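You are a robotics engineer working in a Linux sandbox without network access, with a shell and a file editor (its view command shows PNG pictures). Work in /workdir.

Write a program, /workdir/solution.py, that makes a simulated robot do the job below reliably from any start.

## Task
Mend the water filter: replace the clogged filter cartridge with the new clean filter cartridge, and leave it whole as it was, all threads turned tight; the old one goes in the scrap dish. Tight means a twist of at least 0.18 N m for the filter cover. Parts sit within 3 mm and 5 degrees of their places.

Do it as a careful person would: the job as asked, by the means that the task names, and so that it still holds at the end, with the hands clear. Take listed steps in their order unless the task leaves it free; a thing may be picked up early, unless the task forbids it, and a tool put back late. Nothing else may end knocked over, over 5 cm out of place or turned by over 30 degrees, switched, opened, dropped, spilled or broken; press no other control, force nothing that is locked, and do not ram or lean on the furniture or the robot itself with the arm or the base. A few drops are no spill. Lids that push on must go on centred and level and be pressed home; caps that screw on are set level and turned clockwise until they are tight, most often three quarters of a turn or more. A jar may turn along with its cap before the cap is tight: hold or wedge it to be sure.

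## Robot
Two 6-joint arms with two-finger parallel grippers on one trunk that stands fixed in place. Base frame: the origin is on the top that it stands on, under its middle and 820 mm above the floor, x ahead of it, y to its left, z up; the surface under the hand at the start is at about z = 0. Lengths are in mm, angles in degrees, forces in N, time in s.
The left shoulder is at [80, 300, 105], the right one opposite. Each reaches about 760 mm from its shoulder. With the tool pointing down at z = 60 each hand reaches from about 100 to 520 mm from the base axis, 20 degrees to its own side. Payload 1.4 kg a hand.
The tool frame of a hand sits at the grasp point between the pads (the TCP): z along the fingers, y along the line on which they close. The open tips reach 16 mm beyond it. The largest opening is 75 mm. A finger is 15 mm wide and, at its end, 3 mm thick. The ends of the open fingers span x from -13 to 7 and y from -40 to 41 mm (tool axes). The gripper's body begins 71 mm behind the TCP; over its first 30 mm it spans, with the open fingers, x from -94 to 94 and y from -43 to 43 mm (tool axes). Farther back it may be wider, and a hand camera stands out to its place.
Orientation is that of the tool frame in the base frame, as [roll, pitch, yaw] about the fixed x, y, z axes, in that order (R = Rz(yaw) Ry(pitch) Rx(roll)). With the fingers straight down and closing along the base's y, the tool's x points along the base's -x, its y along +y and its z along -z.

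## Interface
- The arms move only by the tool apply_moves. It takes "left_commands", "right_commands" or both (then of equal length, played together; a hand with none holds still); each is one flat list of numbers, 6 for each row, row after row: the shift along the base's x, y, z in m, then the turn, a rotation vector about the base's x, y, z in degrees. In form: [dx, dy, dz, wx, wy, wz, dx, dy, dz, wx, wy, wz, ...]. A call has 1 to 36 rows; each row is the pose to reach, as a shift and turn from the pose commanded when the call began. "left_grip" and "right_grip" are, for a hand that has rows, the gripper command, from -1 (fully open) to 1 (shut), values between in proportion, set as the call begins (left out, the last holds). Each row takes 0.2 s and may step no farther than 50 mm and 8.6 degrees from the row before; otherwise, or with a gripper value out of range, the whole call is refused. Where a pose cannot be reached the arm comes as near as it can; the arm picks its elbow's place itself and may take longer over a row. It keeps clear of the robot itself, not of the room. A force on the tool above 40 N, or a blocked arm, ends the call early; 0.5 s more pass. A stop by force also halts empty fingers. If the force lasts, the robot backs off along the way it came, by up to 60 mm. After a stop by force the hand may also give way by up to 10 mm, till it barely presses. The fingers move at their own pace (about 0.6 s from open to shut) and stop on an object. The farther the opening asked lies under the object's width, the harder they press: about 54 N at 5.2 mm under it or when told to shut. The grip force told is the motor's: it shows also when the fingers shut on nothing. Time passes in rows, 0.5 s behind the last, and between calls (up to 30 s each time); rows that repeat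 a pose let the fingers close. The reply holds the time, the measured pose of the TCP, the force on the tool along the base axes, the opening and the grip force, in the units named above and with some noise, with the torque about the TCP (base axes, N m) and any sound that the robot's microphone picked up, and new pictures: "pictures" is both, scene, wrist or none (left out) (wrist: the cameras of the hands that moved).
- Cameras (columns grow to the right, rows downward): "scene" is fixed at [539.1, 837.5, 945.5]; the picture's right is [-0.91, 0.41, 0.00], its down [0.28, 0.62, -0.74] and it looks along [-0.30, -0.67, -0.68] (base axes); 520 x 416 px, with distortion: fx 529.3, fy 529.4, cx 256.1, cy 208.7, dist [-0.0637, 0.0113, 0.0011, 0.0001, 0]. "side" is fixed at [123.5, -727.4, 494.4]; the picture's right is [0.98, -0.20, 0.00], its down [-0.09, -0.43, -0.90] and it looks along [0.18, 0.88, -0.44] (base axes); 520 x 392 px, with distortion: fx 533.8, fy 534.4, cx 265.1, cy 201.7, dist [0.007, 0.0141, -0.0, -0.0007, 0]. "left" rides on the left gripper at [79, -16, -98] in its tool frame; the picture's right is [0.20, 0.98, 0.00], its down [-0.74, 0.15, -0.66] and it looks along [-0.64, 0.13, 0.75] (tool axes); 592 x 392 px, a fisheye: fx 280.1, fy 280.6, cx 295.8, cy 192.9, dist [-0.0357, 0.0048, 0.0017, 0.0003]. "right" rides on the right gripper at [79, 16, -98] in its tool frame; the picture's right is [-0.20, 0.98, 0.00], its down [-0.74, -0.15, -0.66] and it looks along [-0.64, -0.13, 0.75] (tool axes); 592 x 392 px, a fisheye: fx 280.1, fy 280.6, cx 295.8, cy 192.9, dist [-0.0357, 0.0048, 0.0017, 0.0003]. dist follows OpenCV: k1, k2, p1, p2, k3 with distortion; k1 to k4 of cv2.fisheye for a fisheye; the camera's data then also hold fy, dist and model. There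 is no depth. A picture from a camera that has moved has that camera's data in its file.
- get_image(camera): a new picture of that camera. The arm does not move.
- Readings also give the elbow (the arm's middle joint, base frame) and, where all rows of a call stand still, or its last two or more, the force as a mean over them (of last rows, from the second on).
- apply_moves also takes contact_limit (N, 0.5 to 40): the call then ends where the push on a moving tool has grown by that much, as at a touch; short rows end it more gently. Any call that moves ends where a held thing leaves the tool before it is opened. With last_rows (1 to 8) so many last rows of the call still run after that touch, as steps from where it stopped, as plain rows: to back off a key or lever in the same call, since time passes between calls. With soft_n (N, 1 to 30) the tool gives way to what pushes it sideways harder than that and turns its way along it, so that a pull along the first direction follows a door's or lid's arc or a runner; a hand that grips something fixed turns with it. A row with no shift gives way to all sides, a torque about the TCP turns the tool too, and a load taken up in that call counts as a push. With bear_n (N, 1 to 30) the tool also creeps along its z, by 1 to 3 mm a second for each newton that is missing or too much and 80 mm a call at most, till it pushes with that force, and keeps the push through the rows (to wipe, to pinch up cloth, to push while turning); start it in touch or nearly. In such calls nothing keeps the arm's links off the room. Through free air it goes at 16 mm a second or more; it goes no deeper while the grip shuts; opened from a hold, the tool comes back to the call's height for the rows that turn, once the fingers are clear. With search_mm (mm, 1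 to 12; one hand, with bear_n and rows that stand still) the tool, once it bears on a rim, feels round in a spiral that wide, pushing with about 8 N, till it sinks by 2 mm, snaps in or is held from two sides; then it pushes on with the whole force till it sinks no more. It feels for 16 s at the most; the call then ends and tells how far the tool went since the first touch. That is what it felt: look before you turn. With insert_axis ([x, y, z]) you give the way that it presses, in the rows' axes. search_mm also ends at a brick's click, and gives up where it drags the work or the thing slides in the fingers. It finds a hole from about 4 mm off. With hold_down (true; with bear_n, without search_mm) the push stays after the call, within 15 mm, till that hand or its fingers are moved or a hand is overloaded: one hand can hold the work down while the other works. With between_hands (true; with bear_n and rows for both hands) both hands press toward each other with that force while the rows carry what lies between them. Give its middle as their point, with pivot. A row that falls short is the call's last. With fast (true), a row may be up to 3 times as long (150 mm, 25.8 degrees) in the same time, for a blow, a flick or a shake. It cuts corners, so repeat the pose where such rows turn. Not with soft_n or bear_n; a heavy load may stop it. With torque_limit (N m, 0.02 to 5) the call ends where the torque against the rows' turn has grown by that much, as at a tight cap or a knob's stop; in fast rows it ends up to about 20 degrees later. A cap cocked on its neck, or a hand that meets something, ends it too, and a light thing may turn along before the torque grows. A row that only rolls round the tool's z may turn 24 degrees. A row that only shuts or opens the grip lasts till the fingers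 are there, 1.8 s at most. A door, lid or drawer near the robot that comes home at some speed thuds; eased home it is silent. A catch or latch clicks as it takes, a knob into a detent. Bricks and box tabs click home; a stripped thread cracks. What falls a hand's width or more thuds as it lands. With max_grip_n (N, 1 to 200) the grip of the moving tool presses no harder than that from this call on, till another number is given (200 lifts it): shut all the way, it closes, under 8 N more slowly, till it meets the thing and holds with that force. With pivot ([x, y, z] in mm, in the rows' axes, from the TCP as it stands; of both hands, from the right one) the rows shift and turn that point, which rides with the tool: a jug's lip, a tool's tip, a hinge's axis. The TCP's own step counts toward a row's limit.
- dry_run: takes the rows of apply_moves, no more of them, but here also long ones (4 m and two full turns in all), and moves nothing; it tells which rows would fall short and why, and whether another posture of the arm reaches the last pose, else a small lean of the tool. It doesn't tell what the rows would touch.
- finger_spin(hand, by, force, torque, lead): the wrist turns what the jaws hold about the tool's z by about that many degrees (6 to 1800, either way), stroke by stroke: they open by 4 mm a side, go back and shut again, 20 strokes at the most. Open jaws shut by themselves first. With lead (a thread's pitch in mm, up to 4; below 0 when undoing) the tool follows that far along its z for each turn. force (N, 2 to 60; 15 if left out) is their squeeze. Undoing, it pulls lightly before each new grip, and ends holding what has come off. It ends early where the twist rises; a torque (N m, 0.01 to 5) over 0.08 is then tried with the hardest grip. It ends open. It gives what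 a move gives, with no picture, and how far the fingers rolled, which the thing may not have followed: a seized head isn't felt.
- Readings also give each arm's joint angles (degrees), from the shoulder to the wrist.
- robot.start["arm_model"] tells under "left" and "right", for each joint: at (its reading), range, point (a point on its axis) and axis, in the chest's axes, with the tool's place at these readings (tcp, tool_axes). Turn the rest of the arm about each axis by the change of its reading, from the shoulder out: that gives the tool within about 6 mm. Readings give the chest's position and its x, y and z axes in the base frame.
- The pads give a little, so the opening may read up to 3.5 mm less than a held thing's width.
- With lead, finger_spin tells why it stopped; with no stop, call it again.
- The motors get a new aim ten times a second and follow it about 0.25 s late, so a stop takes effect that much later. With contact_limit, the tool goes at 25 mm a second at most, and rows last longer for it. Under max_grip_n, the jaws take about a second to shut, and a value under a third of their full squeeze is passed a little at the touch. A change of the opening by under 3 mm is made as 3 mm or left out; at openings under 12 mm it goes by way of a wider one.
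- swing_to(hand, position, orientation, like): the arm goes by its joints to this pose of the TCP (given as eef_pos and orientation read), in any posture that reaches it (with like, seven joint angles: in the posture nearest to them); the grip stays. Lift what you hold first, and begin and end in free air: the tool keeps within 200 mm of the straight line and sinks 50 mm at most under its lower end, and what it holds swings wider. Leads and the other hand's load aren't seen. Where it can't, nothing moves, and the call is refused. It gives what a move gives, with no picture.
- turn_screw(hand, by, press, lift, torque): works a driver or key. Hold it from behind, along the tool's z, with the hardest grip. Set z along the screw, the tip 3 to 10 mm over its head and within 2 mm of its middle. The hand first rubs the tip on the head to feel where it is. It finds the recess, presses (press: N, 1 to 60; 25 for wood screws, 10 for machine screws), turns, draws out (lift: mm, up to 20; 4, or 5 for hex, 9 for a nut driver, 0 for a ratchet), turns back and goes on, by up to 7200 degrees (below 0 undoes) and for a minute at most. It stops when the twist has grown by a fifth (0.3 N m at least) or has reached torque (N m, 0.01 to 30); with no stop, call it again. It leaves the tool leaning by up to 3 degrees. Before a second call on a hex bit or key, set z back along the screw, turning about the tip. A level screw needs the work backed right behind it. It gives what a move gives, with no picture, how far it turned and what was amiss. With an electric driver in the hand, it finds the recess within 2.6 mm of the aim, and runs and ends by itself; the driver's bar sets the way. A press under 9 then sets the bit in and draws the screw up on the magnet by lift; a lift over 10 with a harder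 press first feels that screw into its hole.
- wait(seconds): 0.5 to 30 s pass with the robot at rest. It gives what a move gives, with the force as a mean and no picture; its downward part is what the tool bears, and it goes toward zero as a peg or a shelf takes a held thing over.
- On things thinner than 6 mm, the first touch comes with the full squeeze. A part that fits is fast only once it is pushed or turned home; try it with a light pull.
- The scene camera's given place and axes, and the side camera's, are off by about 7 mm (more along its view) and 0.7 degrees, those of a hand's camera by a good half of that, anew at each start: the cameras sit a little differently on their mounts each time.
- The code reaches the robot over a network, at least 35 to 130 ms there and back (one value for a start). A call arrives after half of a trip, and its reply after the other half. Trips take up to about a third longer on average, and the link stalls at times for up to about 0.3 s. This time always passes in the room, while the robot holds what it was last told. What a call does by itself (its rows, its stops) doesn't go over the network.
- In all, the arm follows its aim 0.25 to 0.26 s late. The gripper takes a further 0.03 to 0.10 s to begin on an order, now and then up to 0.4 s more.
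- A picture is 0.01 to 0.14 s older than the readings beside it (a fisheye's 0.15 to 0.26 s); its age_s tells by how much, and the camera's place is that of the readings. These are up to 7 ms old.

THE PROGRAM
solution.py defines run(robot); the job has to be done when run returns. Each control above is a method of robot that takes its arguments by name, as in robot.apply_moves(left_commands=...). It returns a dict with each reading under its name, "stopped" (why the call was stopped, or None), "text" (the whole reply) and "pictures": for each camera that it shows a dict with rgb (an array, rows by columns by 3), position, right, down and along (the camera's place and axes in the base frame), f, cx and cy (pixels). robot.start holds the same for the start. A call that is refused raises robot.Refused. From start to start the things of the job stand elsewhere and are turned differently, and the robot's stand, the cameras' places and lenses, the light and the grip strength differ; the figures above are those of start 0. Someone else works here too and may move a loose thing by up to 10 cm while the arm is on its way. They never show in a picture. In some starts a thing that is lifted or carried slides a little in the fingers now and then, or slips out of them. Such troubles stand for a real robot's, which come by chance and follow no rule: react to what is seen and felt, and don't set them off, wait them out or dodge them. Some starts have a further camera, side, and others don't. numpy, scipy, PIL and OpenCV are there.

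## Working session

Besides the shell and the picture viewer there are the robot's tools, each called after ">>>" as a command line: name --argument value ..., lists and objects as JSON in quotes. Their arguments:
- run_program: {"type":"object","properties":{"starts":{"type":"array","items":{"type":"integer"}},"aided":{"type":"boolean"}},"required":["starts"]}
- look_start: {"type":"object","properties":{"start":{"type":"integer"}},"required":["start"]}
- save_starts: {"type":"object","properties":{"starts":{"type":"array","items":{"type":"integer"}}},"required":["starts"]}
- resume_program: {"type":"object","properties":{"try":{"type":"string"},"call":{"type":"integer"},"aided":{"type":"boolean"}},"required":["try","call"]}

Start 0 reads:
t: 0.0
left_eef_pos: [398.4, 292.9, 112.2]
left_orientation: [-179.3, -0.4, -179.7]
left_contact_force: [-1.1, 0.6, -0.1]
left_torque: [0.01, 0.0, 0.0]
left_finger_gap: 75.0
left_finger_force: 0.0
left_joint angles: [0.7, 25.1, 0.0, 76.9, 78.5, 89.3, 1.0]
left_elbow: [192.1, 298.0, 344.1]
right_eef_pos: [398.5, -293.0, 120.6]
right_orientation: [179.2, -1.1, 179.8]
right_contact_force: [-0.2, 1.2, 0.4]
right_torque: [0.02, 0.02, -0.02]
right_finger_gap: 75.0
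right_finger_force: 0.1
right_joint angles: [0.6, 25.9, 0.0, 73.8, 81.4, 89.1, 0.9]
right_elbow: [194.8, -298.0, 342.1]
chest position: [0.1, 0.1, 105.0]
chest axes: [[1.0, 0.0, 0.0], [0.0, 1.0, 0.0], [0.0, 0.0, 1.0]]
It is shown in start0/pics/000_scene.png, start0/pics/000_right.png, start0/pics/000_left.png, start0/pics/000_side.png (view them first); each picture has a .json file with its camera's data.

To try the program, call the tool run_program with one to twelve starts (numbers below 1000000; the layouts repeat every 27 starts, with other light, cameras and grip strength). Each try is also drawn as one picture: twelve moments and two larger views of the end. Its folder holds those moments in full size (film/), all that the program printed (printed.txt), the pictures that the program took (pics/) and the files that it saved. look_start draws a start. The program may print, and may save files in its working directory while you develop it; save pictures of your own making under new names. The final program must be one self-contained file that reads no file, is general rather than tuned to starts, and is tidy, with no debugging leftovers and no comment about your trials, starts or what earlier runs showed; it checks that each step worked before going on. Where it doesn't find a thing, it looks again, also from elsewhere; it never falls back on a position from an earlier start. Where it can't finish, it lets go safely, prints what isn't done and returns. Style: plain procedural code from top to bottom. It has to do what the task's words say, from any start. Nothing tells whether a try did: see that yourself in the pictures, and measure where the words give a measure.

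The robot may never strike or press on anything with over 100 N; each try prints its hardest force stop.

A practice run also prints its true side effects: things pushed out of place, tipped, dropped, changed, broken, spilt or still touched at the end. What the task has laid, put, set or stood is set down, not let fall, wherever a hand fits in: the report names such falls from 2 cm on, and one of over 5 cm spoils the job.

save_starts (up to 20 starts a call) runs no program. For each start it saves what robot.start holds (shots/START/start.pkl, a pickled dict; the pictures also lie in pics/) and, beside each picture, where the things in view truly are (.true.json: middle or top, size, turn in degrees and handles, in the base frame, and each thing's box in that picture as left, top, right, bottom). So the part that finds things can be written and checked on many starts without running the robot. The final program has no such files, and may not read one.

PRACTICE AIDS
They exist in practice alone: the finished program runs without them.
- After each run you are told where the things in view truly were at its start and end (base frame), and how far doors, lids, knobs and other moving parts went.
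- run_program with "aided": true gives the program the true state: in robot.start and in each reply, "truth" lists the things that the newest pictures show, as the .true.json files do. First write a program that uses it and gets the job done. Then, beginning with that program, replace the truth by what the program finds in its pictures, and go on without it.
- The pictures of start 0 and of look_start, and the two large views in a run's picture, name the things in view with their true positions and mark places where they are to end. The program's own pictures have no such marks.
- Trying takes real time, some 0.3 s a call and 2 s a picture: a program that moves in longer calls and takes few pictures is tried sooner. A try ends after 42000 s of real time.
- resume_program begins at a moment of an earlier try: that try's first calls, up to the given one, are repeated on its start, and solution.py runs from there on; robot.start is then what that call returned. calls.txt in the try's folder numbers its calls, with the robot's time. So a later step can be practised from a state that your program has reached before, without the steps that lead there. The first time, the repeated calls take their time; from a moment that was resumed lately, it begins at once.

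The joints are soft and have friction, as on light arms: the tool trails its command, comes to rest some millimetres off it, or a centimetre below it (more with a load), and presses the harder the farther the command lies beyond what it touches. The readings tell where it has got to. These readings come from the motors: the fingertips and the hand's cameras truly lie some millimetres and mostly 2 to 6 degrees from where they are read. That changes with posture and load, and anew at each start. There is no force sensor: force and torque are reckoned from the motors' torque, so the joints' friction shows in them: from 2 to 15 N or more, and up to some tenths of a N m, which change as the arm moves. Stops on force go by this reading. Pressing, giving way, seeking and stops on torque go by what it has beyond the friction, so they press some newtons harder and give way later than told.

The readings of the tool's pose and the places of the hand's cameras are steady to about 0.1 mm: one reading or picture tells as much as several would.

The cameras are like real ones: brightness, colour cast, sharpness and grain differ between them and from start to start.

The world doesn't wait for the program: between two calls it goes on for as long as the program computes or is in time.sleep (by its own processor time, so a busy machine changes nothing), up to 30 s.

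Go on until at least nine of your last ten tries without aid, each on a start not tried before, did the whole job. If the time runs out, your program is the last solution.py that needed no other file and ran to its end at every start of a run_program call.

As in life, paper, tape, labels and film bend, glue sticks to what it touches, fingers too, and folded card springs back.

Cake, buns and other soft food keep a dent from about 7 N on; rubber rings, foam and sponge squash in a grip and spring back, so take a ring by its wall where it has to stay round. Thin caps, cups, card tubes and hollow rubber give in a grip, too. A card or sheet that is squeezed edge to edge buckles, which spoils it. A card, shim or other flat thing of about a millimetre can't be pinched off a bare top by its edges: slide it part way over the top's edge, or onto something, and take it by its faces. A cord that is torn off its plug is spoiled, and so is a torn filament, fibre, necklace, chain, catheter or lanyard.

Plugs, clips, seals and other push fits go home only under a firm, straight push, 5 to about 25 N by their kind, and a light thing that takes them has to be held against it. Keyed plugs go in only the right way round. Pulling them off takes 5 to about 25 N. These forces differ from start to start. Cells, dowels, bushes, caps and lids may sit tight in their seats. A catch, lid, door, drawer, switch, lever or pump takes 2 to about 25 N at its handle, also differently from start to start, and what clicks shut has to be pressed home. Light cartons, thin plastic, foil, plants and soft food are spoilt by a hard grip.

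```bash
cd /workdir; ls -laR . | head -50; cat start0/pics/*.json; nproc; free -g; python3 -V
```

```text
.:
total 16
drwxr-xr-x  4 agent agent 4096 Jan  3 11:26 .
drwxr-xr-x 22 root  root  4096 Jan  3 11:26 ..
drwxr-xr-x  2 agent agent 4096 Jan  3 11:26 pics
drwxr-xr-x  3 agent agent 4096 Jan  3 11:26 start0

./pics:
total 8
drwxr-xr-x 2 agent agent 4096 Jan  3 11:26 .
drwxr-xr-x 4 agent agent 4096 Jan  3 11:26 ..

./start0:
total 12
drwxr-xr-x 3 agent agent 4096 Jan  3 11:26 .
drwxr-xr-x 4 agent agent 4096 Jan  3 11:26 ..
drwxr-xr-x 2 agent agent 4096 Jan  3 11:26 pics

./start0/pics:
total 1296
drwxr-xr-x 2 agent agent   4096 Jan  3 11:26 .
drwxr-xr-x 3 agent agent   4096 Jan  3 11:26 ..
-rw-r--r-- 1 agent agent    267 Jan  1  1970 000_left.json
-rw-r--r-- 1 agent agent 297882 Jan  1  1970 000_left.png
-rw-r--r-- 1 agent agent    272 Jan  1  1970 000_right.json
-rw-r--r-- 1 agent agent 315736 Jan  1  1970 000_right.png
-rw-r--r-- 1 agent agent    273 Jan  1  1970 000_scene.json
-rw-r--r-- 1 agent agent 365744 Jan  1  1970 000_scene.png
-rw-r--r-- 1 agent agent    269 Jan  1  1970 000_side.json
-rw-r--r-- 1 agent agent 311662 Jan  1  1970 000_side.png
{"position": [321.0, 276.2, 211.9], "right": [-0.209, 0.9779, -0.01], "down": [0.7409, 0.165, 0.6511], "along": [0.6384, 0.1286, -0.759], "f": 280.1, "cx": 295.8, "cy": 192.9, "fy": 280.6, "dist": [-0.0357, 0.0048, 0.0017, 0.0003], "model": "fisheye", "age_s": 0.219}{"position": [320.7, -277.9, 221.6], "right": [0.2055, 0.9786, 0.0117], "down": [0.7499, -0.1651, 0.6406], "along": [0.6288, -0.1229, -0.7678], "f": 280.1, "cx": 295.8, "cy": 192.9, "fy": 280.6, "dist": [-0.0357, 0.0048, 0.0017, 0.0003], "model": "fisheye", "age_s": 0.18}{"position": [539.1, 837.5, 945.5], "right": [-0.9129, 0.4081, 0.0], "down": [0.2764, 0.6182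, -0.7358], "along": [-0.3003, -0.6717, -0.6772], "f": 529.3, "cx": 256.1, "cy": 208.7, "fy": 529.4, "dist": [-0.0637, 0.0113, 0.0011, 0.0001, 0], "model": "radial", "age_s": 0.117}{"position": [123.5, -727.4, 494.4], "right": [0.9793, -0.2022, 0.0], "down": [-0.0888, -0.43, -0.8984], "along": [0.1817, 0.8799, -0.4391], "f": 533.8, "cx": 265.1, "cy": 201.7, "fy": 534.4, "dist": [0.007, 0.0141, -0.0, -0.0007, 0], "model": "radial", "age_s": 0.089}2
               total        used        free      shared  buff/cache   available
Mem:               3           0           3           0           0           3
Swap:              0           0           0
Python 3.13.15
```

View /workdir/start0/pics/000_scene.png

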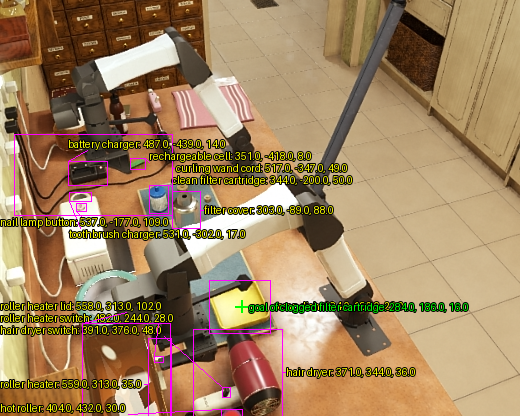

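View /workdir/start0/pics/000_right.png

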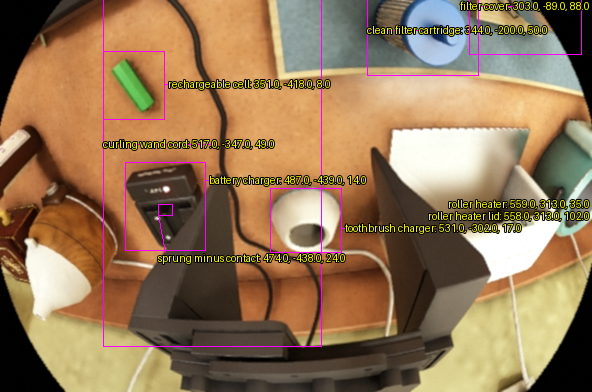

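View /workdir/start0/pics/000_left.png

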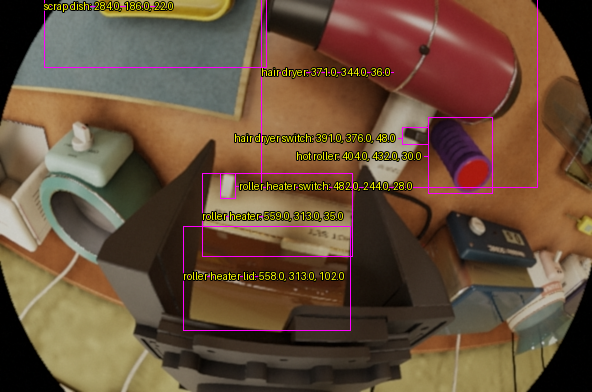

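View /workdir/start0/pics/000_side.png

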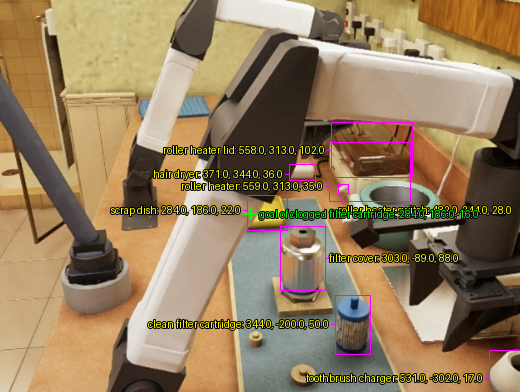

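>>> save_starts --starts '[0,1,2,3,4,5,6,7,8,9,10,11,12,13]'

```text
shots/0: start.pkl, pics/000_scene.true.json, pics/000_right.true.json, pics/000_left.true.json, pics/000_side.true.json
shots/1: start.pkl, pics/000_scene.true.json, pics/000_right.true.json, pics/000_left.true.json, pics/000_side.true.json
shots/2: start.pkl, pics/000_scene.true.json, pics/000_right.true.json, pics/000_left.true.json, pics/000_side.true.json
shots/3: start.pkl, pics/000_scene.true.json, pics/000_right.true.json, pics/000_left.true.json, pics/000_side.true.json
shots/4: start.pkl, pics/000_scene.true.json, pics/000_right.true.json, pics/000_left.true.json, pics/000_side.true.json
shots/5: start.pkl, pics/000_scene.true.json, pics/000_right.true.json, pics/000_left.true.json, pics/000_side.true.json
shots/6: start.pkl, pics/000_scene.true.json, pics/000_right.true.json, pics/000_left.true.json, pics/000_side.true.json
shots/7: start.pkl, pics/000_scene.true.json, pics/000_right.true.json, pics/000_left.true.json, pics/000_side.true.json
shots/8: start.pkl, pics/000_scene.true.json, pics/000_right.true.json, pics/000_left.true.json, pics/000_side.true.json
shots/9: start.pkl, pics/000_scene.true.json, pics/000_right.true.json, pics/000_left.true.json, pics/000_side.true.json
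shots/10: start.pkl, pics/000_scene.true.json, pics/000_right.true.json, pics/000_left.true.json, pics/000_side.true.json
shots/11: start.pkl, pics/000_scene.true.json, pics/000_right.true.json, pics/000_left.true.json, pics/000_side.true.json
shots/12: start.pkl, pics/000_scene.true.json, pics/000_right.true.json, pics/000_left.true.json, pics/000_side.true.json
shots/13: start.pkl, pics/000_scene.true.json, pics/000_right.true.json, pics/000_left.true.json, pics/000_side.true.json
```

```bash
cd /workdir; ls -R shots/0; cat shots/0/pics/000_scene.true.json; echo; python3 -c "
import pickle
d=pickle.load(open('shots/0/start.pkl','rb'))
for k,v in d.items():
    if k!='pictures': print(k, ':', v)
for k,v in d['pictures'].items(): print(k,{a:(b.shape if a=='rgb' else b) for a,b in v.items()})
"
```

```text
shots/0:
pics
start.pkl

shots/0/pics:
000_left.json
000_left.png
000_left.true.json
000_right.json
000_right.png
000_right.true.json
000_scene.json
000_scene.png
000_scene.true.json
000_side.json
000_side.png
000_side.true.json
{"time_s": 0.0, "things": [{"name": "clean filter cartridge", "centre": [344.0, -200.0, 50.0], "size": [42.0, 42.0, 76.0], "yaw": -95.0, "tilt": 0, "foot_top_z": [12.0, 88.0], "box": [149, 185, 168, 213]}, {"name": "filter cover", "centre": [303.0, -89.0, 88.0], "size": [64.0, 64.0, 78.0], "yaw": -95.0, "tilt": 0, "foot_top_z": [49.0, 127.0], "box": [172, 191, 200, 228]}, {"name": "filter scrap", "top": [284.0, 186.0, 16.0], "size": [104.0, 104.0], "yaw": -95.0}, {"name": "hair dryer switch", "centre": [391.0, 376.0, 48.0], "handles": [[390.0, 376.0, 53.0]], "moves": "turns", "axis": [0.09, 1.0, 0.0], "pivot": [396.0, 375.0, 37.0], "now": -0.0, "shut_open": [0.0, 50.0], "box": [222, 387, 230, 397]}, {"name": "hair dryer", "centre": [371.0, 344.0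, 36.0], "size": [160.0, 163.0, 76.0], "yaw": -95.0, "tilt": 3, "foot_top_z": [-6.0, 78.0], "box": [193, 329, 282, 419]}, {"name": "roller heater switch", "centre": [482.0, 244.0, 28.0], "handles": [[477.0, 245.0, 26.0]], "moves": "turns", "axis": [0.09, 1.0, 0.0], "pivot": [493.0, 243.0, 33.0], "now": -0.0, "shut_open": [0.0, 50.0], "box": [154, 356, 163, 362]}, {"name": "curling wand cord", "centre": [517.0, -347.0, 49.0], "corners": [[254.0, -375.0, 14.0], [254.0, -375.0, 14.0], [631.0, -351.0, 227.0], [638.0, -303.0, 46.0]], "top_z": 240.0, "box": [14, 134, 172, 215]}, {"name": "roller heater lid", "centre": [558.0, 313.0, 102.0], "handles": [[490.0, 319.0, 74.0]], "moves": "turns", "axis": [0.09, 1.0, 0.0], "pivot": [619.0, 308.0, 71.0], "now": -0.0, "shut_open": [0.0, 95.0], "box": [82, 323, 170, 426]}, {"name": "hot roller", "centre": [404.0, 432.0, 30.0], "size": [36.0, 36.0, 60.0], "yaw": 85.0, "tilt": 0, "foot_top_z": [0.0, 60.0], "box": [221, 409, 242, 426]}, {"name": "toothbrush charger", "centre": [531.0, -302.0, 17.0], "size": [73.0, 73.0, 34.0], "yaw": -95.0, "tilt": 0, "foot_top_z": [0.0, 34.0], "box": [69, 192, 91, 201]}, {"name": "rechargeable cell", "centre": [351.0, -418.0, 8.0], "size": [17.0, 50.0, 17.0], "yaw": -75.0, "tilt": 9, "foot_top_z": [-1.0, 18.0], "box": [130, 158, 145, 169]}, {"name": "nail lamp button", "centre": [537.0, -177.0, 109.0], "handles": [[537.0, -177.0, 112.0]], "moves": "slides", "axis": [0.0, 0.0, -1.0], "now": -0.0, "shut_open": [0.0, 3.0], "box": [76, 203, 86, 211]}, {"name": "scrap dish", "centre": [284.0, 186.0, 22.0], "size": [110.0, 110.0, 20.0], "yaw": -95.0, "tilt": 0, "foot_top_z": [12.0, 32.0], "box": [209, 280, 270, 333]}, {"name": "roller heater", "centre": [559.0, 313.0, 35.0], "size": [230.0, 120.0, 70.0], "yaw":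 -95.0, "tilt": 0, "foot_top_z": [0.0, 70.0], "box": [148, 338, 171, 426]}, {"name": "sprung minus contact", "centre": [474.0, -438.0, 24.0], "moves": "slides", "axis": [-1.0, 0.09, 0.0], "now": -0.0, "shut_open": [0.0, 4.0]}, {"name": "battery charger", "centre": [487.0, -439.0, 14.0], "size": [75.0, 100.0, 28.0], "yaw": -95.0, "tilt": 0, "foot_top_z": [0.0, 28.0], "box": [68, 161, 107, 185]}]}
stopped : None
text : t: 0.0
left_eef_pos: [398.4, 292.9, 112.2]
left_orientation: [-179.3, -0.4, -179.7]
left_contact_force: [-1.1, 0.6, -0.1]
left_torque: [0.01, 0.0, 0.0]
left_finger_gap: 75.0
left_finger_force: 0.0
left_joint angles: [0.7, 25.1, 0.0, 76.9, 78.5, 89.3, 1.0]
left_elbow: [192.1, 298.0, 344.1]
right_eef_pos: [398.5, -293.0, 120.6]
right_orientation: [179.2, -1.1, 179.8]
right_contact_force: [-0.2, 1.2, 0.4]
right_torque: [0.02, 0.02, -0.02]
right_finger_gap: 75.0
right_finger_force: 0.1
right_joint angles: [0.6, 25.9, 0.0, 73.8, 81.4, 89.1, 0.9]
right_elbow: [194.8, -298.0, 342.1]
chest position: [0.1, 0.1, 105.0]
chest axes: [[1.0, 0.0, 0.0], [0.0, 1.0, 0.0], [0.0, 0.0, 1.0]]
t : 0.0
left_eef_pos : [398.4, 292.9, 112.2]
left_orientation : [-179.3, -0.4, -179.7]
left_contact_force : [-1.1, 0.6, -0.1]
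left_torque : [0.01, 0.0, 0.0]
left_finger_gap : 75.0
left_finger_force : 0.0
left_joint angles : [0.7, 25.1, 0.0, 76.9, 78.5, 89.3, 1.0]
left_elbow : [192.1, 298.0, 344.1]
right_eef_pos : [398.5, -293.0, 120.6]
right_orientation : [179.2, -1.1, 179.8]
right_contact_force : [-0.2, 1.2, 0.4]
right_torque : [0.02, 0.02, -0.02]
right_finger_gap : 75.0
right_finger_force : 0.1
right_joint angles : [0.6, 25.9, 0.0, 73.8, 81.4, 89.1, 0.9]
right_elbow : [194.8, -298.0, 342.1]
chest position : [0.1, 0.1, 105.0]
chest axes : [[1.0, 0.0, 0.0], [0.0, 1.0, 0.0], [0.0, 0.0, 1.0]]
arm_model : {'left': {'at': [0.73, 25.07, 0.01, 76.85, 78.45, 89.3, 1.02], 'range': [[-148.0, 173.0], [-88.0, 118.0], [0.0, 0.0], [2.0, 175.0], [-88.0, 88.0], [2.0, 178.0], [-118.0, 118.0]], 'point': [[60.0, 300.0, -40.9], [80.0, 299.7, 0.0], [80.0, 299.7, 0.0], [191.9, 298.3, 239.2], [444.0, 295.1, 247.2], [483.0, 294.6, 173.0], [443.2, 294.7, 137.9]], 'axis': [[0.0, 0.0, -1.0], [0.0128, 0.9999, 0.0], [0.0, 0.0, 0.0], [0.0128, 0.9999, 0.0], [0.0128, 0.9999, 0.0], [0.9999, -0.0128, -0.0066], [0.0068, 0.0122, 0.9999]], 'slides': [False, False, False, False, False, False, False], 'tcp': [398.3, 292.9, 7.2], 'tool_axes': [[-1.0, -0.005, 0.0068], [-0.0051, 0.9999, -0.0121], [-0.0068, -0.0122, -0.9999]]}, 'right': {'at': [0.64, 25.95, 0.0, 73.8, 81.38, 89.14, 0.85], 'range': [[-148.0, 173.0], [-88.0, 118.0], [0.0, 0.0], [2.0, 175.0], [-88.0, 88.0], [2.0, 178.0], [-118.0, 118.0]], 'point': [[60.0, -300.0, -40.9], [80.0, -299.8, 0.0], [80.0, -299.8, 0.0], [195.5, -298.5, 237.4], [447.1, -295.7, 255.1], [485.1, -295.3, 180.3], [445.0, -295.2, 145.8]], 'axis': [[0.0, 0.0, 1.0], [-0.0111, 0.9999, 0.0], [0.0, 0.0, 0.0], [-0.0111, 0.9999, 0.0], [-0.0111, 0.9999, 0.0], [-0.9997, -0.0111, 0.0196], [-0.0197, 0.0148, -0.9997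]], 'slides': [False, False, False, False, False, False, False], 'tcp': [398.4, -293.1, 15.7], 'tool_axes': [[-0.9998, 0.0037, 0.0198], [0.004, 0.9999, 0.0148], [-0.0197, 0.0148, -0.9997]]}}
scene {'position': array([539.1, 837.5, 945.5]), 'right': array([-0.9129,  0.4081,  0.    ]), 'down': array([ 0.2764,  0.6182, -0.7358]), 'along': array([-0.3003, -0.6717, -0.6772]), 'f': 529.3, 'cx': 256.1, 'cy': 208.7, 'fy': 529.4, 'dist': array([-0.0637,  0.0113,  0.0011,  0.0001,  0.    ]), 'model': 'radial', 'age_s': 0.117, 'rgb': (416, 520, 3)}
right {'position': array([ 320.7, -277.9,  221.6]), 'right': array([0.2055, 0.9786, 0.0117]), 'down': array([ 0.7499, -0.1651,  0.6406]), 'along': array([ 0.6288, -0.1229, -0.7678]), 'f': 280.1, 'cx': 295.8, 'cy': 192.9, 'fy': 280.6, 'dist': array([-0.0357,  0.0048,  0.0017,  0.0003]), 'model': 'fisheye', 'age_s': 0.18, 'rgb': (392, 592, 3)}
left {'position': array([321. , 276.2, 211.9]), 'right': array([-0.209 ,  0.9779, -0.01  ]), 'down': array([0.7409, 0.165 , 0.6511]), 'along': array([ 0.6384,  0.1286, -0.759 ]), 'f': 280.1, 'cx': 295.8, 'cy': 192.9, 'fy': 280.6, 'dist': array([-0.0357,  0.0048,  0.0017,  0.0003]), 'model': 'fisheye', 'age_s': 0.219, 'rgb': (392, 592, 3)}
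side {'position': array([ 123.5, -727.4,  494.4]), 'right': array([ 0.9793, -0.2022,  0.    ]), 'down': array([-0.0888, -0.43  , -0.8984]), 'along': array([ 0.1817,  0.8799, -0.4391]), 'f': 533.8, 'cx': 265.1, 'cy': 201.7, 'fy': 534.4, 'dist': array([ 0.007 ,  0.0141, -0.    , -0.0007,  0.    ]), 'model': 'radial', 'age_s': 0.089, 'rgb': (392, 520, 3)}
```

>>> save_starts --starts '[14,15,16,17,18,19,20,21,22,23,24,25,26]'

```text
shots/14: start.pkl, pics/000_scene.true.json, pics/000_right.true.json, pics/000_left.true.json, pics/000_side.true.json
shots/15: start.pkl, pics/000_scene.true.json, pics/000_right.true.json, pics/000_left.true.json, pics/000_side.true.json
shots/16: start.pkl, pics/000_scene.true.json, pics/000_right.true.json, pics/000_left.true.json, pics/000_side.true.json
shots/17: start.pkl, pics/000_scene.true.json, pics/000_right.true.json, pics/000_left.true.json, pics/000_side.true.json
shots/18: start.pkl, pics/000_scene.true.json, pics/000_right.true.json, pics/000_left.true.json, pics/000_side.true.json
shots/19: start.pkl, pics/000_scene.true.json, pics/000_right.true.json, pics/000_left.true.json, pics/000_side.true.json
shots/20: start.pkl, pics/000_scene.true.json, pics/000_right.true.json, pics/000_left.true.json, pics/000_side.true.json
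shots/21: start.pkl, pics/000_scene.true.json, pics/000_right.true.json, pics/000_left.true.json, pics/000_side.true.json
shots/22: start.pkl, pics/000_scene.true.json, pics/000_right.true.json, pics/000_left.true.json, pics/000_side.true.json
shots/23: start.pkl, pics/000_scene.true.json, pics/000_right.true.json, pics/000_left.true.json, pics/000_side.true.json
shots/24: start.pkl, pics/000_scene.true.json, pics/000_right.true.json, pics/000_left.true.json, pics/000_side.true.json
shots/25: start.pkl, pics/000_scene.true.json, pics/000_right.true.json, pics/000_left.true.json, pics/000_side.true.json
shots/26: start.pkl, pics/000_scene.true.json, pics/000_right.true.json, pics/000_left.true.json, pics/000_side.true.json
```

```bash
cd /workdir; python3 -c "
import pickle,json,glob
for s in range(27):
    d=pickle.load(open(f'shots/{s}/start.pkl','rb'))
    T={}
    for f in glob.glob(f'shots/{s}/pics/*.true.json'):
        for t in json.load(open(f))['things']: T[t['name']]=t
    print(s, list(d['pictures']), d['left_eef_pos'], d['right_eef_pos'], d['chest position'], d['pictures']['scene']['position'], d['pictures'].get('side',{}).get('position'))
    for n,t in T.items():
        if 'filter' in n or 'scrap' in n: print('    ',n,t.get('centre',t.get('top')),t['size'],t['yaw'],t.get('foot_top_z'))
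    print('    others:',[n for n in T if not('filter' in n or 'scrap' in n)])
"
```

```text
0 ['scene', 'right', 'left', 'side'] [398.4, 292.9, 112.2] [398.5, -293.0, 120.6] [0.1, 0.1, 105.0] [539.1 837.5 945.5] [ 123.5 -727.4  494.4]
     clean filter cartridge [344.0, -200.0, 50.0] [42.0, 42.0, 76.0] -95.0 [12.0, 88.0]
     filter cover [303.0, -89.0, 88.0] [64.0, 64.0, 78.0] -95.0 [49.0, 127.0]
     filter scrap [284.0, 186.0, 16.0] [104.0, 104.0] -95.0 None
     scrap dish [284.0, 186.0, 22.0] [110.0, 110.0, 20.0] -95.0 [12.0, 32.0]
    others: ['hair dryer switch', 'hair dryer', 'roller heater switch', 'curling wand cord', 'roller heater lid', 'hot roller', 'toothbrush charger', 'rechargeable cell', 'nail lamp button', 'roller heater', 'sprung minus contact', 'battery charger']
1 ['scene', 'right', 'left', 'side'] [396.9, 292.4, 112.4] [398.3, -292.8, 120.5] [-0.1, -0.1, 105.0] [-163.6 -294.8  841.4] [357.1 758.2 508.4]
     clean filter cartridge [320.0, -202.0, 50.0] [42.0, 42.0, 76.0] -97.0 [12.0, 88.0]
     filter cover [283.0, -89.0, 88.0] [64.0, 64.0, 78.0] -97.0 [49.0, 127.0]
     filter scrap [273.0, 186.0, 16.0] [104.0, 104.0] -97.0 None
     scrap dish [273.0, 186.0, 22.0] [110.0, 110.0, 20.0] -97.0 [12.0, 32.0]
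    others: ['hair dryer switch', 'hair dryer', 'roller heater switch', 'curling wand cord', 'toothbrush charger', 'roller heater lid', 'nail lamp button', 'hot roller', 'roller heater', 'sprung minus contact', 'rechargeable cell', 'battery charger']
2 ['scene', 'right', 'left', 'side'] [398.2, 293.0, 109.8] [397.4, -293.6, 121.0] [0.0, -0.0, 105.2] [ 236.8 -696.6  609. ] [258.2 789.6 312.9]
     clean filter cartridge [360.0, -192.0, 50.0] [42.0, 42.0, 76.0] -88.0 [12.0, 88.0]
     filter cover [307.0, -85.0, 88.0] [64.0, 64.0, 78.0] -88.0 [49.0, 127.0]
     filter scrap [256.0, 186.0, 16.0] [104.0, 104.0] -88.0 None
     scrap dish [256.0, 186.0, 22.0] [110.0, 110.0, 20.0] -88.0 [12.0, 32.0]
    others: ['roller heater switch', 'hair dryer switch', 'roller heater lid', 'hair dryer', 'roller heater', 'rechargeable cell', 'curling wand cord', 'hot roller', 'curling wand switch', 'wax heat dial', 'toothbrush charger', 'battery charger']
3 ['scene', 'right', 'left', 'side'] [396.8, 292.5, 112.7] [398.3, -293.4, 121.3] [-0.0, 0.1, 104.9] [-133.7 -323.3  856.2] [209.5 774.2 406. ]
     clean filter cartridge [353.0, -157.0, 50.0] [42.0, 42.0, 76.0] -89.0 [12.0, 88.0]
     filter cover [301.0, -49.0, 88.0] [64.0, 64.0, 78.0] -89.0 [49.0, 127.0]
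     filter scrap [253.0, 222.0, 16.0] [104.0, 104.0] -89.0 None
     scrap dish [253.0, 222.0, 22.0] [110.0, 110.0, 20.0] -89.0 [12.0, 32.0]
    others: ['roller heater switch', 'rechargeable cell', 'roller heater lid', 'hair dryer switch', 'curling wand cord', 'wax heat dial', 'curling wand switch', 'hair dryer', 'roller heater', 'battery charger', 'wax warmer', 'toothbrush charger']
4 ['scene', 'right', 'left', 'side'] [401.0, 292.8, 127.4] [398.2, -292.8, 121.0] [-0.1, 0.1, 105.1] [ 29.7 577.3 714.6] [ 268.5 -774.9  400.1]
     clean filter cartridge [360.0, -124.0, 50.0] [42.0, 42.0, 76.0] -86.0 [12.0, 88.0]
     filter cover [303.0, -20.0, 88.0] [64.0, 64.0, 78.0] -86.0 [49.0, 127.0]
     filter scrap [240.0, 248.0, 16.0] [104.0, 104.0] -86.0 None
     scrap dish [240.0, 248.0, 22.0] [110.0, 110.0, 20.0] -86.0 [12.0, 32.0]
    others: ['roller heater switch', 'rechargeable cell', 'curling wand switch', 'wax heat dial', 'roller heater lid', 'sprung minus contact', 'wax warmer', 'curling wand', 'curling wand cord', 'battery charger', 'roller heater', 'hair dryer switch']
5 ['scene', 'right', 'left', 'side'] [403.6, 292.6, 126.2] [398.2, -294.2, 120.9] [-0.0, 0.0, 104.9] [263.4 692.5 578.8] [-371.7 -930.1  523.3]
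     clean filter cartridge [373.0, -121.0, 50.0] [42.0, 42.0, 76.0] -84.0 [12.0, 88.0]
     filter cover [312.0, -18.0, 88.0] [64.0, 64.0, 78.0] -84.0 [49.0, 127.0]
     filter scrap [242.0, 248.0, 16.0] [104.0, 104.0] -84.0 None
     scrap dish [242.0, 248.0, 22.0] [110.0, 110.0, 20.0] -84.0 [12.0, 32.0]
    others: ['roller heater switch', 'rechargeable cell', 'curling wand switch', 'wax heat dial', 'roller heater lid', 'wax warmer', 'curling wand', 'sprung minus contact', 'roller heater', 'battery charger', 'curling wand cord', 'hair dryer switch']
6 ['scene', 'right', 'left', 'side'] [398.4, 292.3, 111.9] [397.4, -293.7, 120.7] [-0.1, -0.1, 105.0] [ 420.5  710.1 1083.9] [158.9 749.4 490.3]
     clean filter cartridge [351.0, -168.0, 50.0] [42.0, 42.0, 76.0] -91.0 [12.0, 88.0]
     filter cover [303.0, -59.0, 88.0] [64.0, 64.0, 78.0] -91.0 [49.0, 127.0]
     filter scrap [264.0, 213.0, 16.0] [104.0, 104.0] -91.0 None
     scrap dish [264.0, 213.0, 22.0] [110.0, 110.0, 20.0] -91.0 [12.0, 32.0]
    others: ['roller heater switch', 'hair dryer switch', 'roller heater lid', 'rechargeable cell', 'hair dryer', 'curling wand cord', 'roller heater', 'curling wand switch', 'wax heat dial', 'toothbrush charger', 'battery charger', 'hot roller']
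7 ['scene', 'right', 'left', 'side'] [396.8, 293.0, 112.1] [397.5, -293.7, 121.1] [-0.1, 0.0, 105.0] [ 270.5  820.  1031.4] [  92.1 -719.8  504.6]
     clean filter cartridge [330.0, -217.0, 50.0] [42.0, 42.0, 76.0] -96.0 [12.0, 88.0]
     filter cover [290.0, -105.0, 88.0] [64.0, 64.0, 78.0] -96.0 [49.0, 127.0]
     filter scrap [274.0, 170.0, 16.0] [104.0, 104.0] -96.0 None
     scrap dish [274.0, 170.0, 22.0] [110.0, 110.0, 20.0] -96.0 [12.0, 32.0]
    others: ['hair dryer switch', 'hair dryer', 'roller heater switch', 'curling wand cord', 'hot roller', 'roller heater lid', 'nail lamp button', 'toothbrush charger', 'roller heater', 'rechargeable cell', 'sprung minus contact', 'battery charger']
8 ['scene', 'right', 'left', 'side'] [401.9, 293.3, 124.9] [398.1, -293.7, 120.7] [0.1, 0.1, 105.0] [-237.9 -415.7  731.7] [ -615.1 -1181.9   807.9]
     clean filter cartridge [363.0, -148.0, 50.0] [42.0, 42.0, 76.0] -85.0 [12.0, 88.0]
     filter cover [304.0, -44.0, 88.0] [64.0, 64.0, 78.0] -85.0 [49.0, 127.0]
     filter scrap [239.0, 223.0, 16.0] [104.0, 104.0] -85.0 None
    others: ['roller heater switch', 'rechargeable cell', 'roller heater lid', 'curling wand switch', 'wax heat dial', 'roller heater', 'sprung minus contact', 'curling wand cord', 'hair dryer switch', 'wax warmer', 'curling wand', 'battery charger', 'hair dryer']
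9 ['scene', 'right', 'left', 'side'] [398.1, 292.4, 112.5] [397.9, -293.2, 120.9] [-0.0, -0.0, 105.2] [314.9 571.  784.2] [-447.2 -416.   336.8]
     clean filter cartridge [328.0, -195.0, 50.0] [42.0, 42.0, 76.0] -97.0 [12.0, 88.0]
     filter cover [291.0, -82.0, 88.0] [64.0, 64.0, 78.0] -97.0 [49.0, 127.0]
     filter scrap [280.0, 194.0, 16.0] [104.0, 104.0] -97.0 None
     scrap dish [280.0, 194.0, 22.0] [110.0, 110.0, 20.0] -97.0 [12.0, 32.0]
    others: ['hair dryer switch', 'hair dryer', 'roller heater switch', 'curling wand cord', 'toothbrush charger', 'roller heater lid', 'hot roller', 'nail lamp button', 'rechargeable cell', 'sprung minus contact', 'roller heater', 'battery charger']
10 ['scene', 'right', 'left', 'side'] [397.7, 292.6, 111.1] [397.8, -293.4, 120.9] [-0.0, -0.1, 105.0] [-297.3  982.1 1288.7] [-327.5  928.3  619.9]
     clean filter cartridge [361.0, -166.0, 50.0] [42.0, 42.0, 76.0] -92.0 [12.0, 88.0]
     filter cover [315.0, -56.0, 88.0] [64.0, 64.0, 78.0] -92.0 [49.0, 127.0]
     filter scrap [283.0, 218.0, 16.0] [104.0, 104.0] -92.0 None
     scrap dish [283.0, 218.0, 22.0] [110.0, 110.0, 20.0] -92.0 [12.0, 32.0]
    others: ['roller heater switch', 'hair dryer switch', 'hair dryer', 'rechargeable cell', 'curling wand cord', 'roller heater lid', 'curling wand switch', 'wax heat dial', 'roller heater', 'battery charger', 'toothbrush charger', 'hot roller']
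11 ['scene', 'right', 'left', 'side'] [398.0, 292.7, 113.2] [396.9, -293.0, 120.4] [0.0, 0.1, 105.0] [569.7 826.7 951.3] [  151.9 -1090.1   510.2]
     clean filter cartridge [340.0, -211.0, 50.0] [42.0, 42.0, 76.0] -97.0 [12.0, 88.0]
     filter cover [303.0, -98.0, 88.0] [64.0, 64.0, 78.0] -97.0 [49.0, 127.0]
     filter scrap [291.0, 177.0, 16.0] [104.0, 104.0] -97.0 None
     scrap dish [291.0, 177.0, 22.0] [110.0, 110.0, 20.0] -97.0 [12.0, 32.0]
    others: ['hair dryer switch', 'hair dryer', 'roller heater switch', 'curling wand cord', 'hot roller', 'nail lamp button', 'toothbrush charger', 'roller heater lid', 'rechargeable cell', 'roller heater', 'sprung minus contact', 'battery charger']
12 ['scene', 'right', 'left', 'side'] [397.4, 292.1, 133.1] [398.0, -293.2, 120.8] [-0.0, -0.1, 105.0] [-214.9 -403.4  788.8] [380.4 745.1 509.2]
     clean filter cartridge [284.0, -162.0, 50.0] [42.0, 42.0, 76.0] -93.0 [12.0, 88.0]
     filter cover [240.0, -51.0, 88.0] [64.0, 64.0, 78.0] -93.0 [49.0, 127.0]
     filter scrap [210.0, 222.0, 16.0] [104.0, 104.0] -93.0 None
    others: ['curling wand cord', 'roller heater switch', 'roller heater lid', 'toothbrush charger', 'sprung minus contact', 'roller heater', 'battery charger', 'rechargeable cell', 'hair dryer switch', 'battery charger cord', 'nail lamp button', 'wax heat dial', 'wax warmer']
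13 ['scene', 'right', 'left', 'side'] [398.4, 292.2, 112.8] [397.3, -293.7, 121.0] [-0.0, 0.1, 105.0] [-224.1  850.   848. ] [-377.8 -486.2  470.6]
     clean filter cartridge [353.0, -151.0, 50.0] [42.0, 42.0, 76.0] -89.0 [12.0, 88.0]
     filter cover [302.0, -43.0, 88.0] [64.0, 64.0, 78.0] -89.0 [49.0, 127.0]
     filter scrap [255.0, 228.0, 16.0] [104.0, 104.0] -89.0 None
     scrap dish [255.0, 228.0, 22.0] [110.0, 110.0, 20.0] -89.0 [12.0, 32.0]
    others: ['roller heater switch', 'rechargeable cell', 'roller heater lid', 'wax heat dial', 'hair dryer switch', 'curling wand cord', 'curling wand switch', 'sprung minus contact', 'hair dryer', 'roller heater', 'battery charger', 'wax warmer']
14 ['scene', 'right', 'left', 'side'] [402.6, 291.5, 124.6] [398.1, -293.0, 120.1] [0.0, -0.0, 105.0] [-185.4 -375.1  799.2] [265.1 734.2 500.9]
     clean filter cartridge [354.0, -168.0, 50.0] [42.0, 42.0, 76.0] -87.0 [12.0, 88.0]
     filter cover [298.0, -63.0, 88.0] [64.0, 64.0, 78.0] -87.0 [49.0, 127.0]
     filter scrap [239.0, 206.0, 16.0] [104.0, 104.0] -87.0 None
    others: ['roller heater switch', 'roller heater lid', 'rechargeable cell', 'roller heater', 'curling wand switch', 'hair dryer switch', 'curling wand cord', 'wax heat dial', 'sprung minus contact', 'hair dryer', 'battery charger', 'wax warmer', 'toothbrush charger']
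15 ['scene', 'right', 'left', 'side'] [397.4, 293.5, 111.9] [398.2, -292.8, 120.3] [0.1, -0.1, 104.9] [-221.7  800.2  895.4] [366.2 739.8 451.2]
     clean filter cartridge [370.0, -144.0, 50.0] [42.0, 42.0, 76.0] -87.0 [12.0, 88.0]
     filter cover [314.0, -39.0, 88.0] [64.0, 64.0, 78.0] -87.0 [49.0, 127.0]
     filter scrap [257.0, 231.0, 16.0] [104.0, 104.0] -87.0 None
     scrap dish [257.0, 231.0, 22.0] [110.0, 110.0, 20.0] -87.0 [12.0, 32.0]
    others: ['roller heater switch', 'rechargeable cell', 'curling wand switch', 'wax heat dial', 'roller heater lid', 'hair dryer switch', 'roller heater', 'hair dryer', 'sprung minus contact', 'curling wand cord', 'wax warmer', 'curling wand']
16 ['scene', 'right', 'left', 'side'] [397.4, 292.9, 112.3] [397.9, -292.9, 120.2] [-0.1, -0.4, 104.9] [-468.6 -436.5  999.3] [-341.9  965.1  532.2]
     clean filter cartridge [344.0, -207.0, 50.0] [42.0, 42.0, 76.0] -96.0 [12.0, 88.0]
     filter cover [306.0, -94.0, 88.0] [64.0, 64.0, 78.0] -96.0 [49.0, 127.0]
     filter scrap [293.0, 181.0, 16.0] [104.0, 104.0] -96.0 None
     scrap dish [293.0, 181.0, 22.0] [110.0, 110.0, 20.0] -96.0 [12.0, 32.0]
    others: ['hair dryer switch', 'hair dryer', 'roller heater switch', 'curling wand cord', 'hot roller', 'toothbrush charger', 'roller heater lid', 'rechargeable cell', 'roller heater', 'sprung minus contact', 'battery charger', 'curling wand switch']
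17 ['scene', 'right', 'left', 'side'] [397.5, 292.1, 112.9] [398.5, -292.6, 121.3] [0.0, 0.0, 104.9] [338.1 580.9 751.1] [  234.7 -1095.4   518.5]
     clean filter cartridge [349.0, -206.0, 50.0] [42.0, 42.0, 76.0] -94.0 [12.0, 88.0]
     filter cover [307.0, -95.0, 88.0] [64.0, 64.0, 78.0] -94.0 [49.0, 127.0]
     filter scrap [282.0, 179.0, 16.0] [104.0, 104.0] -94.0 None
     scrap dish [282.0, 179.0, 22.0] [110.0, 110.0, 20.0] -94.0 [12.0, 32.0]
    others: ['hair dryer switch', 'hair dryer', 'roller heater switch', 'curling wand cord', 'roller heater lid', 'hot roller', 'rechargeable cell', 'toothbrush charger', 'roller heater', 'nail lamp button', 'sprung minus contact', 'curling wand switch']
18 ['scene', 'right', 'left', 'side'] [397.1, 292.7, 112.8] [398.2, -293.4, 120.7] [0.1, -0.1, 104.8] [-267.9 -345.8  720.6] [  190.8 -1109.6   450.6]
     clean filter cartridge [343.0, -208.0, 50.0] [42.0, 42.0, 76.0] -96.0 [12.0, 88.0]
     filter cover [304.0, -96.0, 88.0] [64.0, 64.0, 78.0] -96.0 [49.0, 127.0]
     filter scrap [289.0, 179.0, 16.0] [104.0, 104.0] -96.0 None
     scrap dish [289.0, 179.0, 22.0] [110.0, 110.0, 20.0] -96.0 [12.0, 32.0]
    others: ['hair dryer switch', 'hair dryer', 'roller heater switch', 'curling wand cord', 'hot roller', 'roller heater lid', 'toothbrush charger', 'nail lamp button', 'rechargeable cell', 'roller heater', 'sprung minus contact', 'battery charger']
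19 ['scene', 'right', 'left', 'side'] [398.3, 292.9, 112.8] [397.6, -292.9, 121.1] [-0.1, 0.1, 105.0] [-154.5  894.3  840.5] [ 269.6 -780.8  359.7]
     clean filter cartridge [339.0, -199.0, 50.0] [42.0, 42.0, 76.0] -92.0 [12.0, 88.0]
     filter cover [292.0, -90.0, 88.0] [64.0, 64.0, 78.0] -92.0 [49.0, 127.0]
     filter scrap [257.0, 183.0, 16.0] [104.0, 104.0] -92.0 None
    others: ['roller heater switch', 'hair dryer switch', 'roller heater lid', 'hair dryer', 'curling wand cord', 'roller heater', 'hot roller', 'rechargeable cell', 'toothbrush charger', 'sprung minus contact', 'battery charger', 'curling wand switch', 'wax heat dial']
20 ['scene', 'right', 'left', 'side'] [397.3, 293.8, 112.2] [397.3, -292.7, 120.6] [0.1, -0.0, 104.8] [-29.2 616.5 652.3] [ 166.9 -782.2  359.5]
     clean filter cartridge [359.0, -177.0, 50.0] [42.0, 42.0, 76.0] -90.0 [12.0, 88.0]
     filter cover [310.0, -69.0, 88.0] [64.0, 64.0, 78.0] -90.0 [49.0, 127.0]
     filter scrap [267.0, 203.0, 16.0] [104.0, 104.0] -90.0 None
     scrap dish [267.0, 203.0, 22.0] [110.0, 110.0, 20.0] -90.0 [12.0, 32.0]
    others: ['roller heater switch', 'hair dryer switch', 'roller heater lid', 'hair dryer', 'rechargeable cell', 'curling wand cord', 'roller heater', 'curling wand switch', 'wax heat dial', 'hot roller', 'toothbrush charger', 'battery charger']
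21 ['scene', 'right', 'left', 'side'] [397.9, 291.6, 112.8] [398.5, -293.9, 121.1] [-0.0, -0.1, 105.0] [338.6 598.9 743.1] [   59.3 -1050.8   599.4]
     clean filter cartridge [340.0, -240.0, 50.0] [42.0, 42.0, 76.0] -96.0 [12.0, 88.0]
     filter cover [302.0, -128.0, 88.0] [64.0, 64.0, 78.0] -96.0 [49.0, 127.0]
     filter scrap [290.0, 148.0, 16.0] [104.0, 104.0] -96.0 None
     scrap dish [290.0, 148.0, 22.0] [110.0, 110.0, 20.0] -96.0 [12.0, 32.0]
     water filter housing [302.0, -128.0, 38.0] [54.0, 58.0, 52.0] -96.0 [12.0, 64.0]
    others: ['hair dryer switch', 'hair dryer', 'hot roller', 'nail lamp button', 'roller heater switch', 'curling wand cord', 'roller heater lid', 'toothbrush charger', 'roller heater', 'nail lamp', 'rechargeable cell']
22 ['scene', 'right', 'left', 'side'] [403.3, 293.3, 125.3] [397.9, -293.9, 120.7] [-0.0, 0.0, 105.1] [278.5 572.4 749.5] [ -149.3 -1071.4   494.4]
     clean filter cartridge [365.0, -143.0, 50.0] [42.0, 42.0, 76.0] -85.0 [12.0, 88.0]
     filter cover [306.0, -40.0, 88.0] [64.0, 64.0, 78.0] -85.0 [49.0, 127.0]
     filter scrap [240.0, 228.0, 16.0] [104.0, 104.0] -85.0 None
    others: ['roller heater switch', 'rechargeable cell', 'roller heater lid', 'curling wand switch', 'wax heat dial', 'roller heater', 'sprung minus contact', 'wax warmer', 'curling wand cord', 'hair dryer switch', 'curling wand', 'battery charger', 'hair dryer']
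23 ['scene', 'right', 'left', 'side'] [402.3, 292.6, 124.3] [398.1, -293.7, 120.2] [0.1, 0.0, 105.0] [-328.1  789.6  820.9] [-309.6 -514.9  517. ]
     clean filter cartridge [366.0, -126.0, 50.0] [42.0, 42.0, 76.0] -85.0 [12.0, 88.0]
     filter cover [307.0, -22.0, 88.0] [64.0, 64.0, 78.0] -85.0 [49.0, 127.0]
     filter scrap [240.0, 245.0, 16.0] [104.0, 104.0] -85.0 None
     scrap dish [240.0, 245.0, 22.0] [110.0, 110.0, 20.0] -85.0 [12.0, 32.0]
    others: ['roller heater switch', 'rechargeable cell', 'curling wand switch', 'wax heat dial', 'roller heater lid', 'wax warmer', 'curling wand', 'sprung minus contact', 'roller heater', 'curling wand cord', 'battery charger', 'hair dryer switch']
24 ['scene', 'right', 'left', 'side'] [397.2, 292.7, 113.1] [397.7, -293.1, 120.9] [0.2, 0.0, 105.2] [-361.4 -348.4  626.5] [263.7 759.5 517.6]
     clean filter cartridge [332.0, -196.0, 50.0] [42.0, 42.0, 76.0] -96.0 [12.0, 88.0]
     filter cover [293.0, -83.0, 88.0] [64.0, 64.0, 78.0] -96.0 [49.0, 127.0]
     filter scrap [277.0, 192.0, 16.0] [104.0, 104.0] -96.0 None
     scrap dish [277.0, 192.0, 22.0] [110.0, 110.0, 20.0] -96.0 [12.0, 32.0]
    others: ['hair dryer switch', 'hair dryer', 'roller heater switch', 'curling wand cord', 'roller heater lid', 'toothbrush charger', 'hot roller', 'nail lamp button', 'rechargeable cell', 'roller heater', 'sprung minus contact', 'battery charger']
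25 ['scene', 'right', 'left', 'side'] [397.7, 292.5, 124.0] [397.0, -293.4, 127.1] [0.1, 0.1, 104.7] [-172.7 -279.3  851.6] [ 123.2  -25.5 1348.9]
     clean filter cartridge [342.0, -173.0, 50.0] [42.0, 42.0, 76.0] -91.0 [12.0, 88.0]
     filter cover [293.0, -64.0, 88.0] [64.0, 64.0, 78.0] -91.0 [49.0, 127.0]
     filter scrap [253.0, 208.0, 16.0] [104.0, 104.0] -91.0 None
     scrap dish [253.0, 208.0, 22.0] [110.0, 110.0, 20.0] -91.0 [12.0, 32.0]
    others: ['roller heater switch', 'roller heater lid', 'hair dryer switch', 'curling wand cord', 'rechargeable cell', 'hair dryer', 'roller heater', 'wax heat dial', 'toothbrush charger', 'curling wand switch', 'battery charger', 'hot roller']
26 ['scene', 'right', 'left', 'side'] [397.2, 292.8, 112.7] [398.5, -292.7, 121.4] [0.1, -0.0, 105.0] [ 258.8  806.9 1035.4] [-321.6  934.4  625. ]
     clean filter cartridge [356.0, -179.0, 50.0] [42.0, 42.0, 76.0] -95.0 [12.0, 88.0]
     filter cover [315.0, -67.0, 88.0] [64.0, 64.0, 78.0] -95.0 [49.0, 127.0]
     filter scrap [295.0, 208.0, 16.0] [104.0, 104.0] -95.0 None
     scrap dish [295.0, 208.0, 22.0] [110.0, 110.0, 20.0] -95.0 [12.0, 32.0]
    others: ['hair dryer switch', 'hair dryer', 'roller heater switch', 'curling wand cord', 'rechargeable cell', 'roller heater lid', 'toothbrush charger', 'hot roller', 'curling wand switch', 'battery charger', 'wax heat dial', 'roller heater']
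```

```bash
cd /workdir; mkdir -p tmp; cat > mont.py <<'E'
import pickle,json,glob,numpy as np,cv2
from PIL import Image
def crop(s,cam,scale=4,half=60):
    d=pickle.load(open(f'shots/{s}/start.pkl','rb'))
    T={t['name']:t for t in json.load(open(f'shots/{s}/pics/000_{cam}.true.json'))['things']}
    if 'filter cover' not in T: return None
    b=T['filter cover']['box']; cx,cy=(b[0]+b[2])//2,(b[1]+b[3])//2
    im=np.pad(d['pictures'][cam]['rgb'],((half*2,half*2),(half*2,half*2),(0,0)))
    c=im[cy+half+15:cy+3*half+15,cx+half:cx+3*half]
    return cv2.resize(c,None,fx=scale,fy=scale,interpolation=cv2.INTER_CUBIC)
L=[crop(s,'side',3,80) for s in [0,4,19,20,7,15]]
L=[l for l in L if l is not None]
while len(L)<6: L.append(L[0]*0)
Image.fromarray(np.vstack([np.hstack(L[:3]),np.hstack(L[3:6])])).save('tmp/m.png')
L=[]
for s in [1,2,4,5,9,12]:
    d=pickle.load(open(f'shots/{s}/start.pkl','rb')); L.append(d['pictures']['scene']['rgb'])
Image.fromarray(np.vstack([np.hstack(L[:3]),np.hstack(L[3:6])])).save('tmp/m2.png')
E
python3 mont.py
```

```text
(no output)
```

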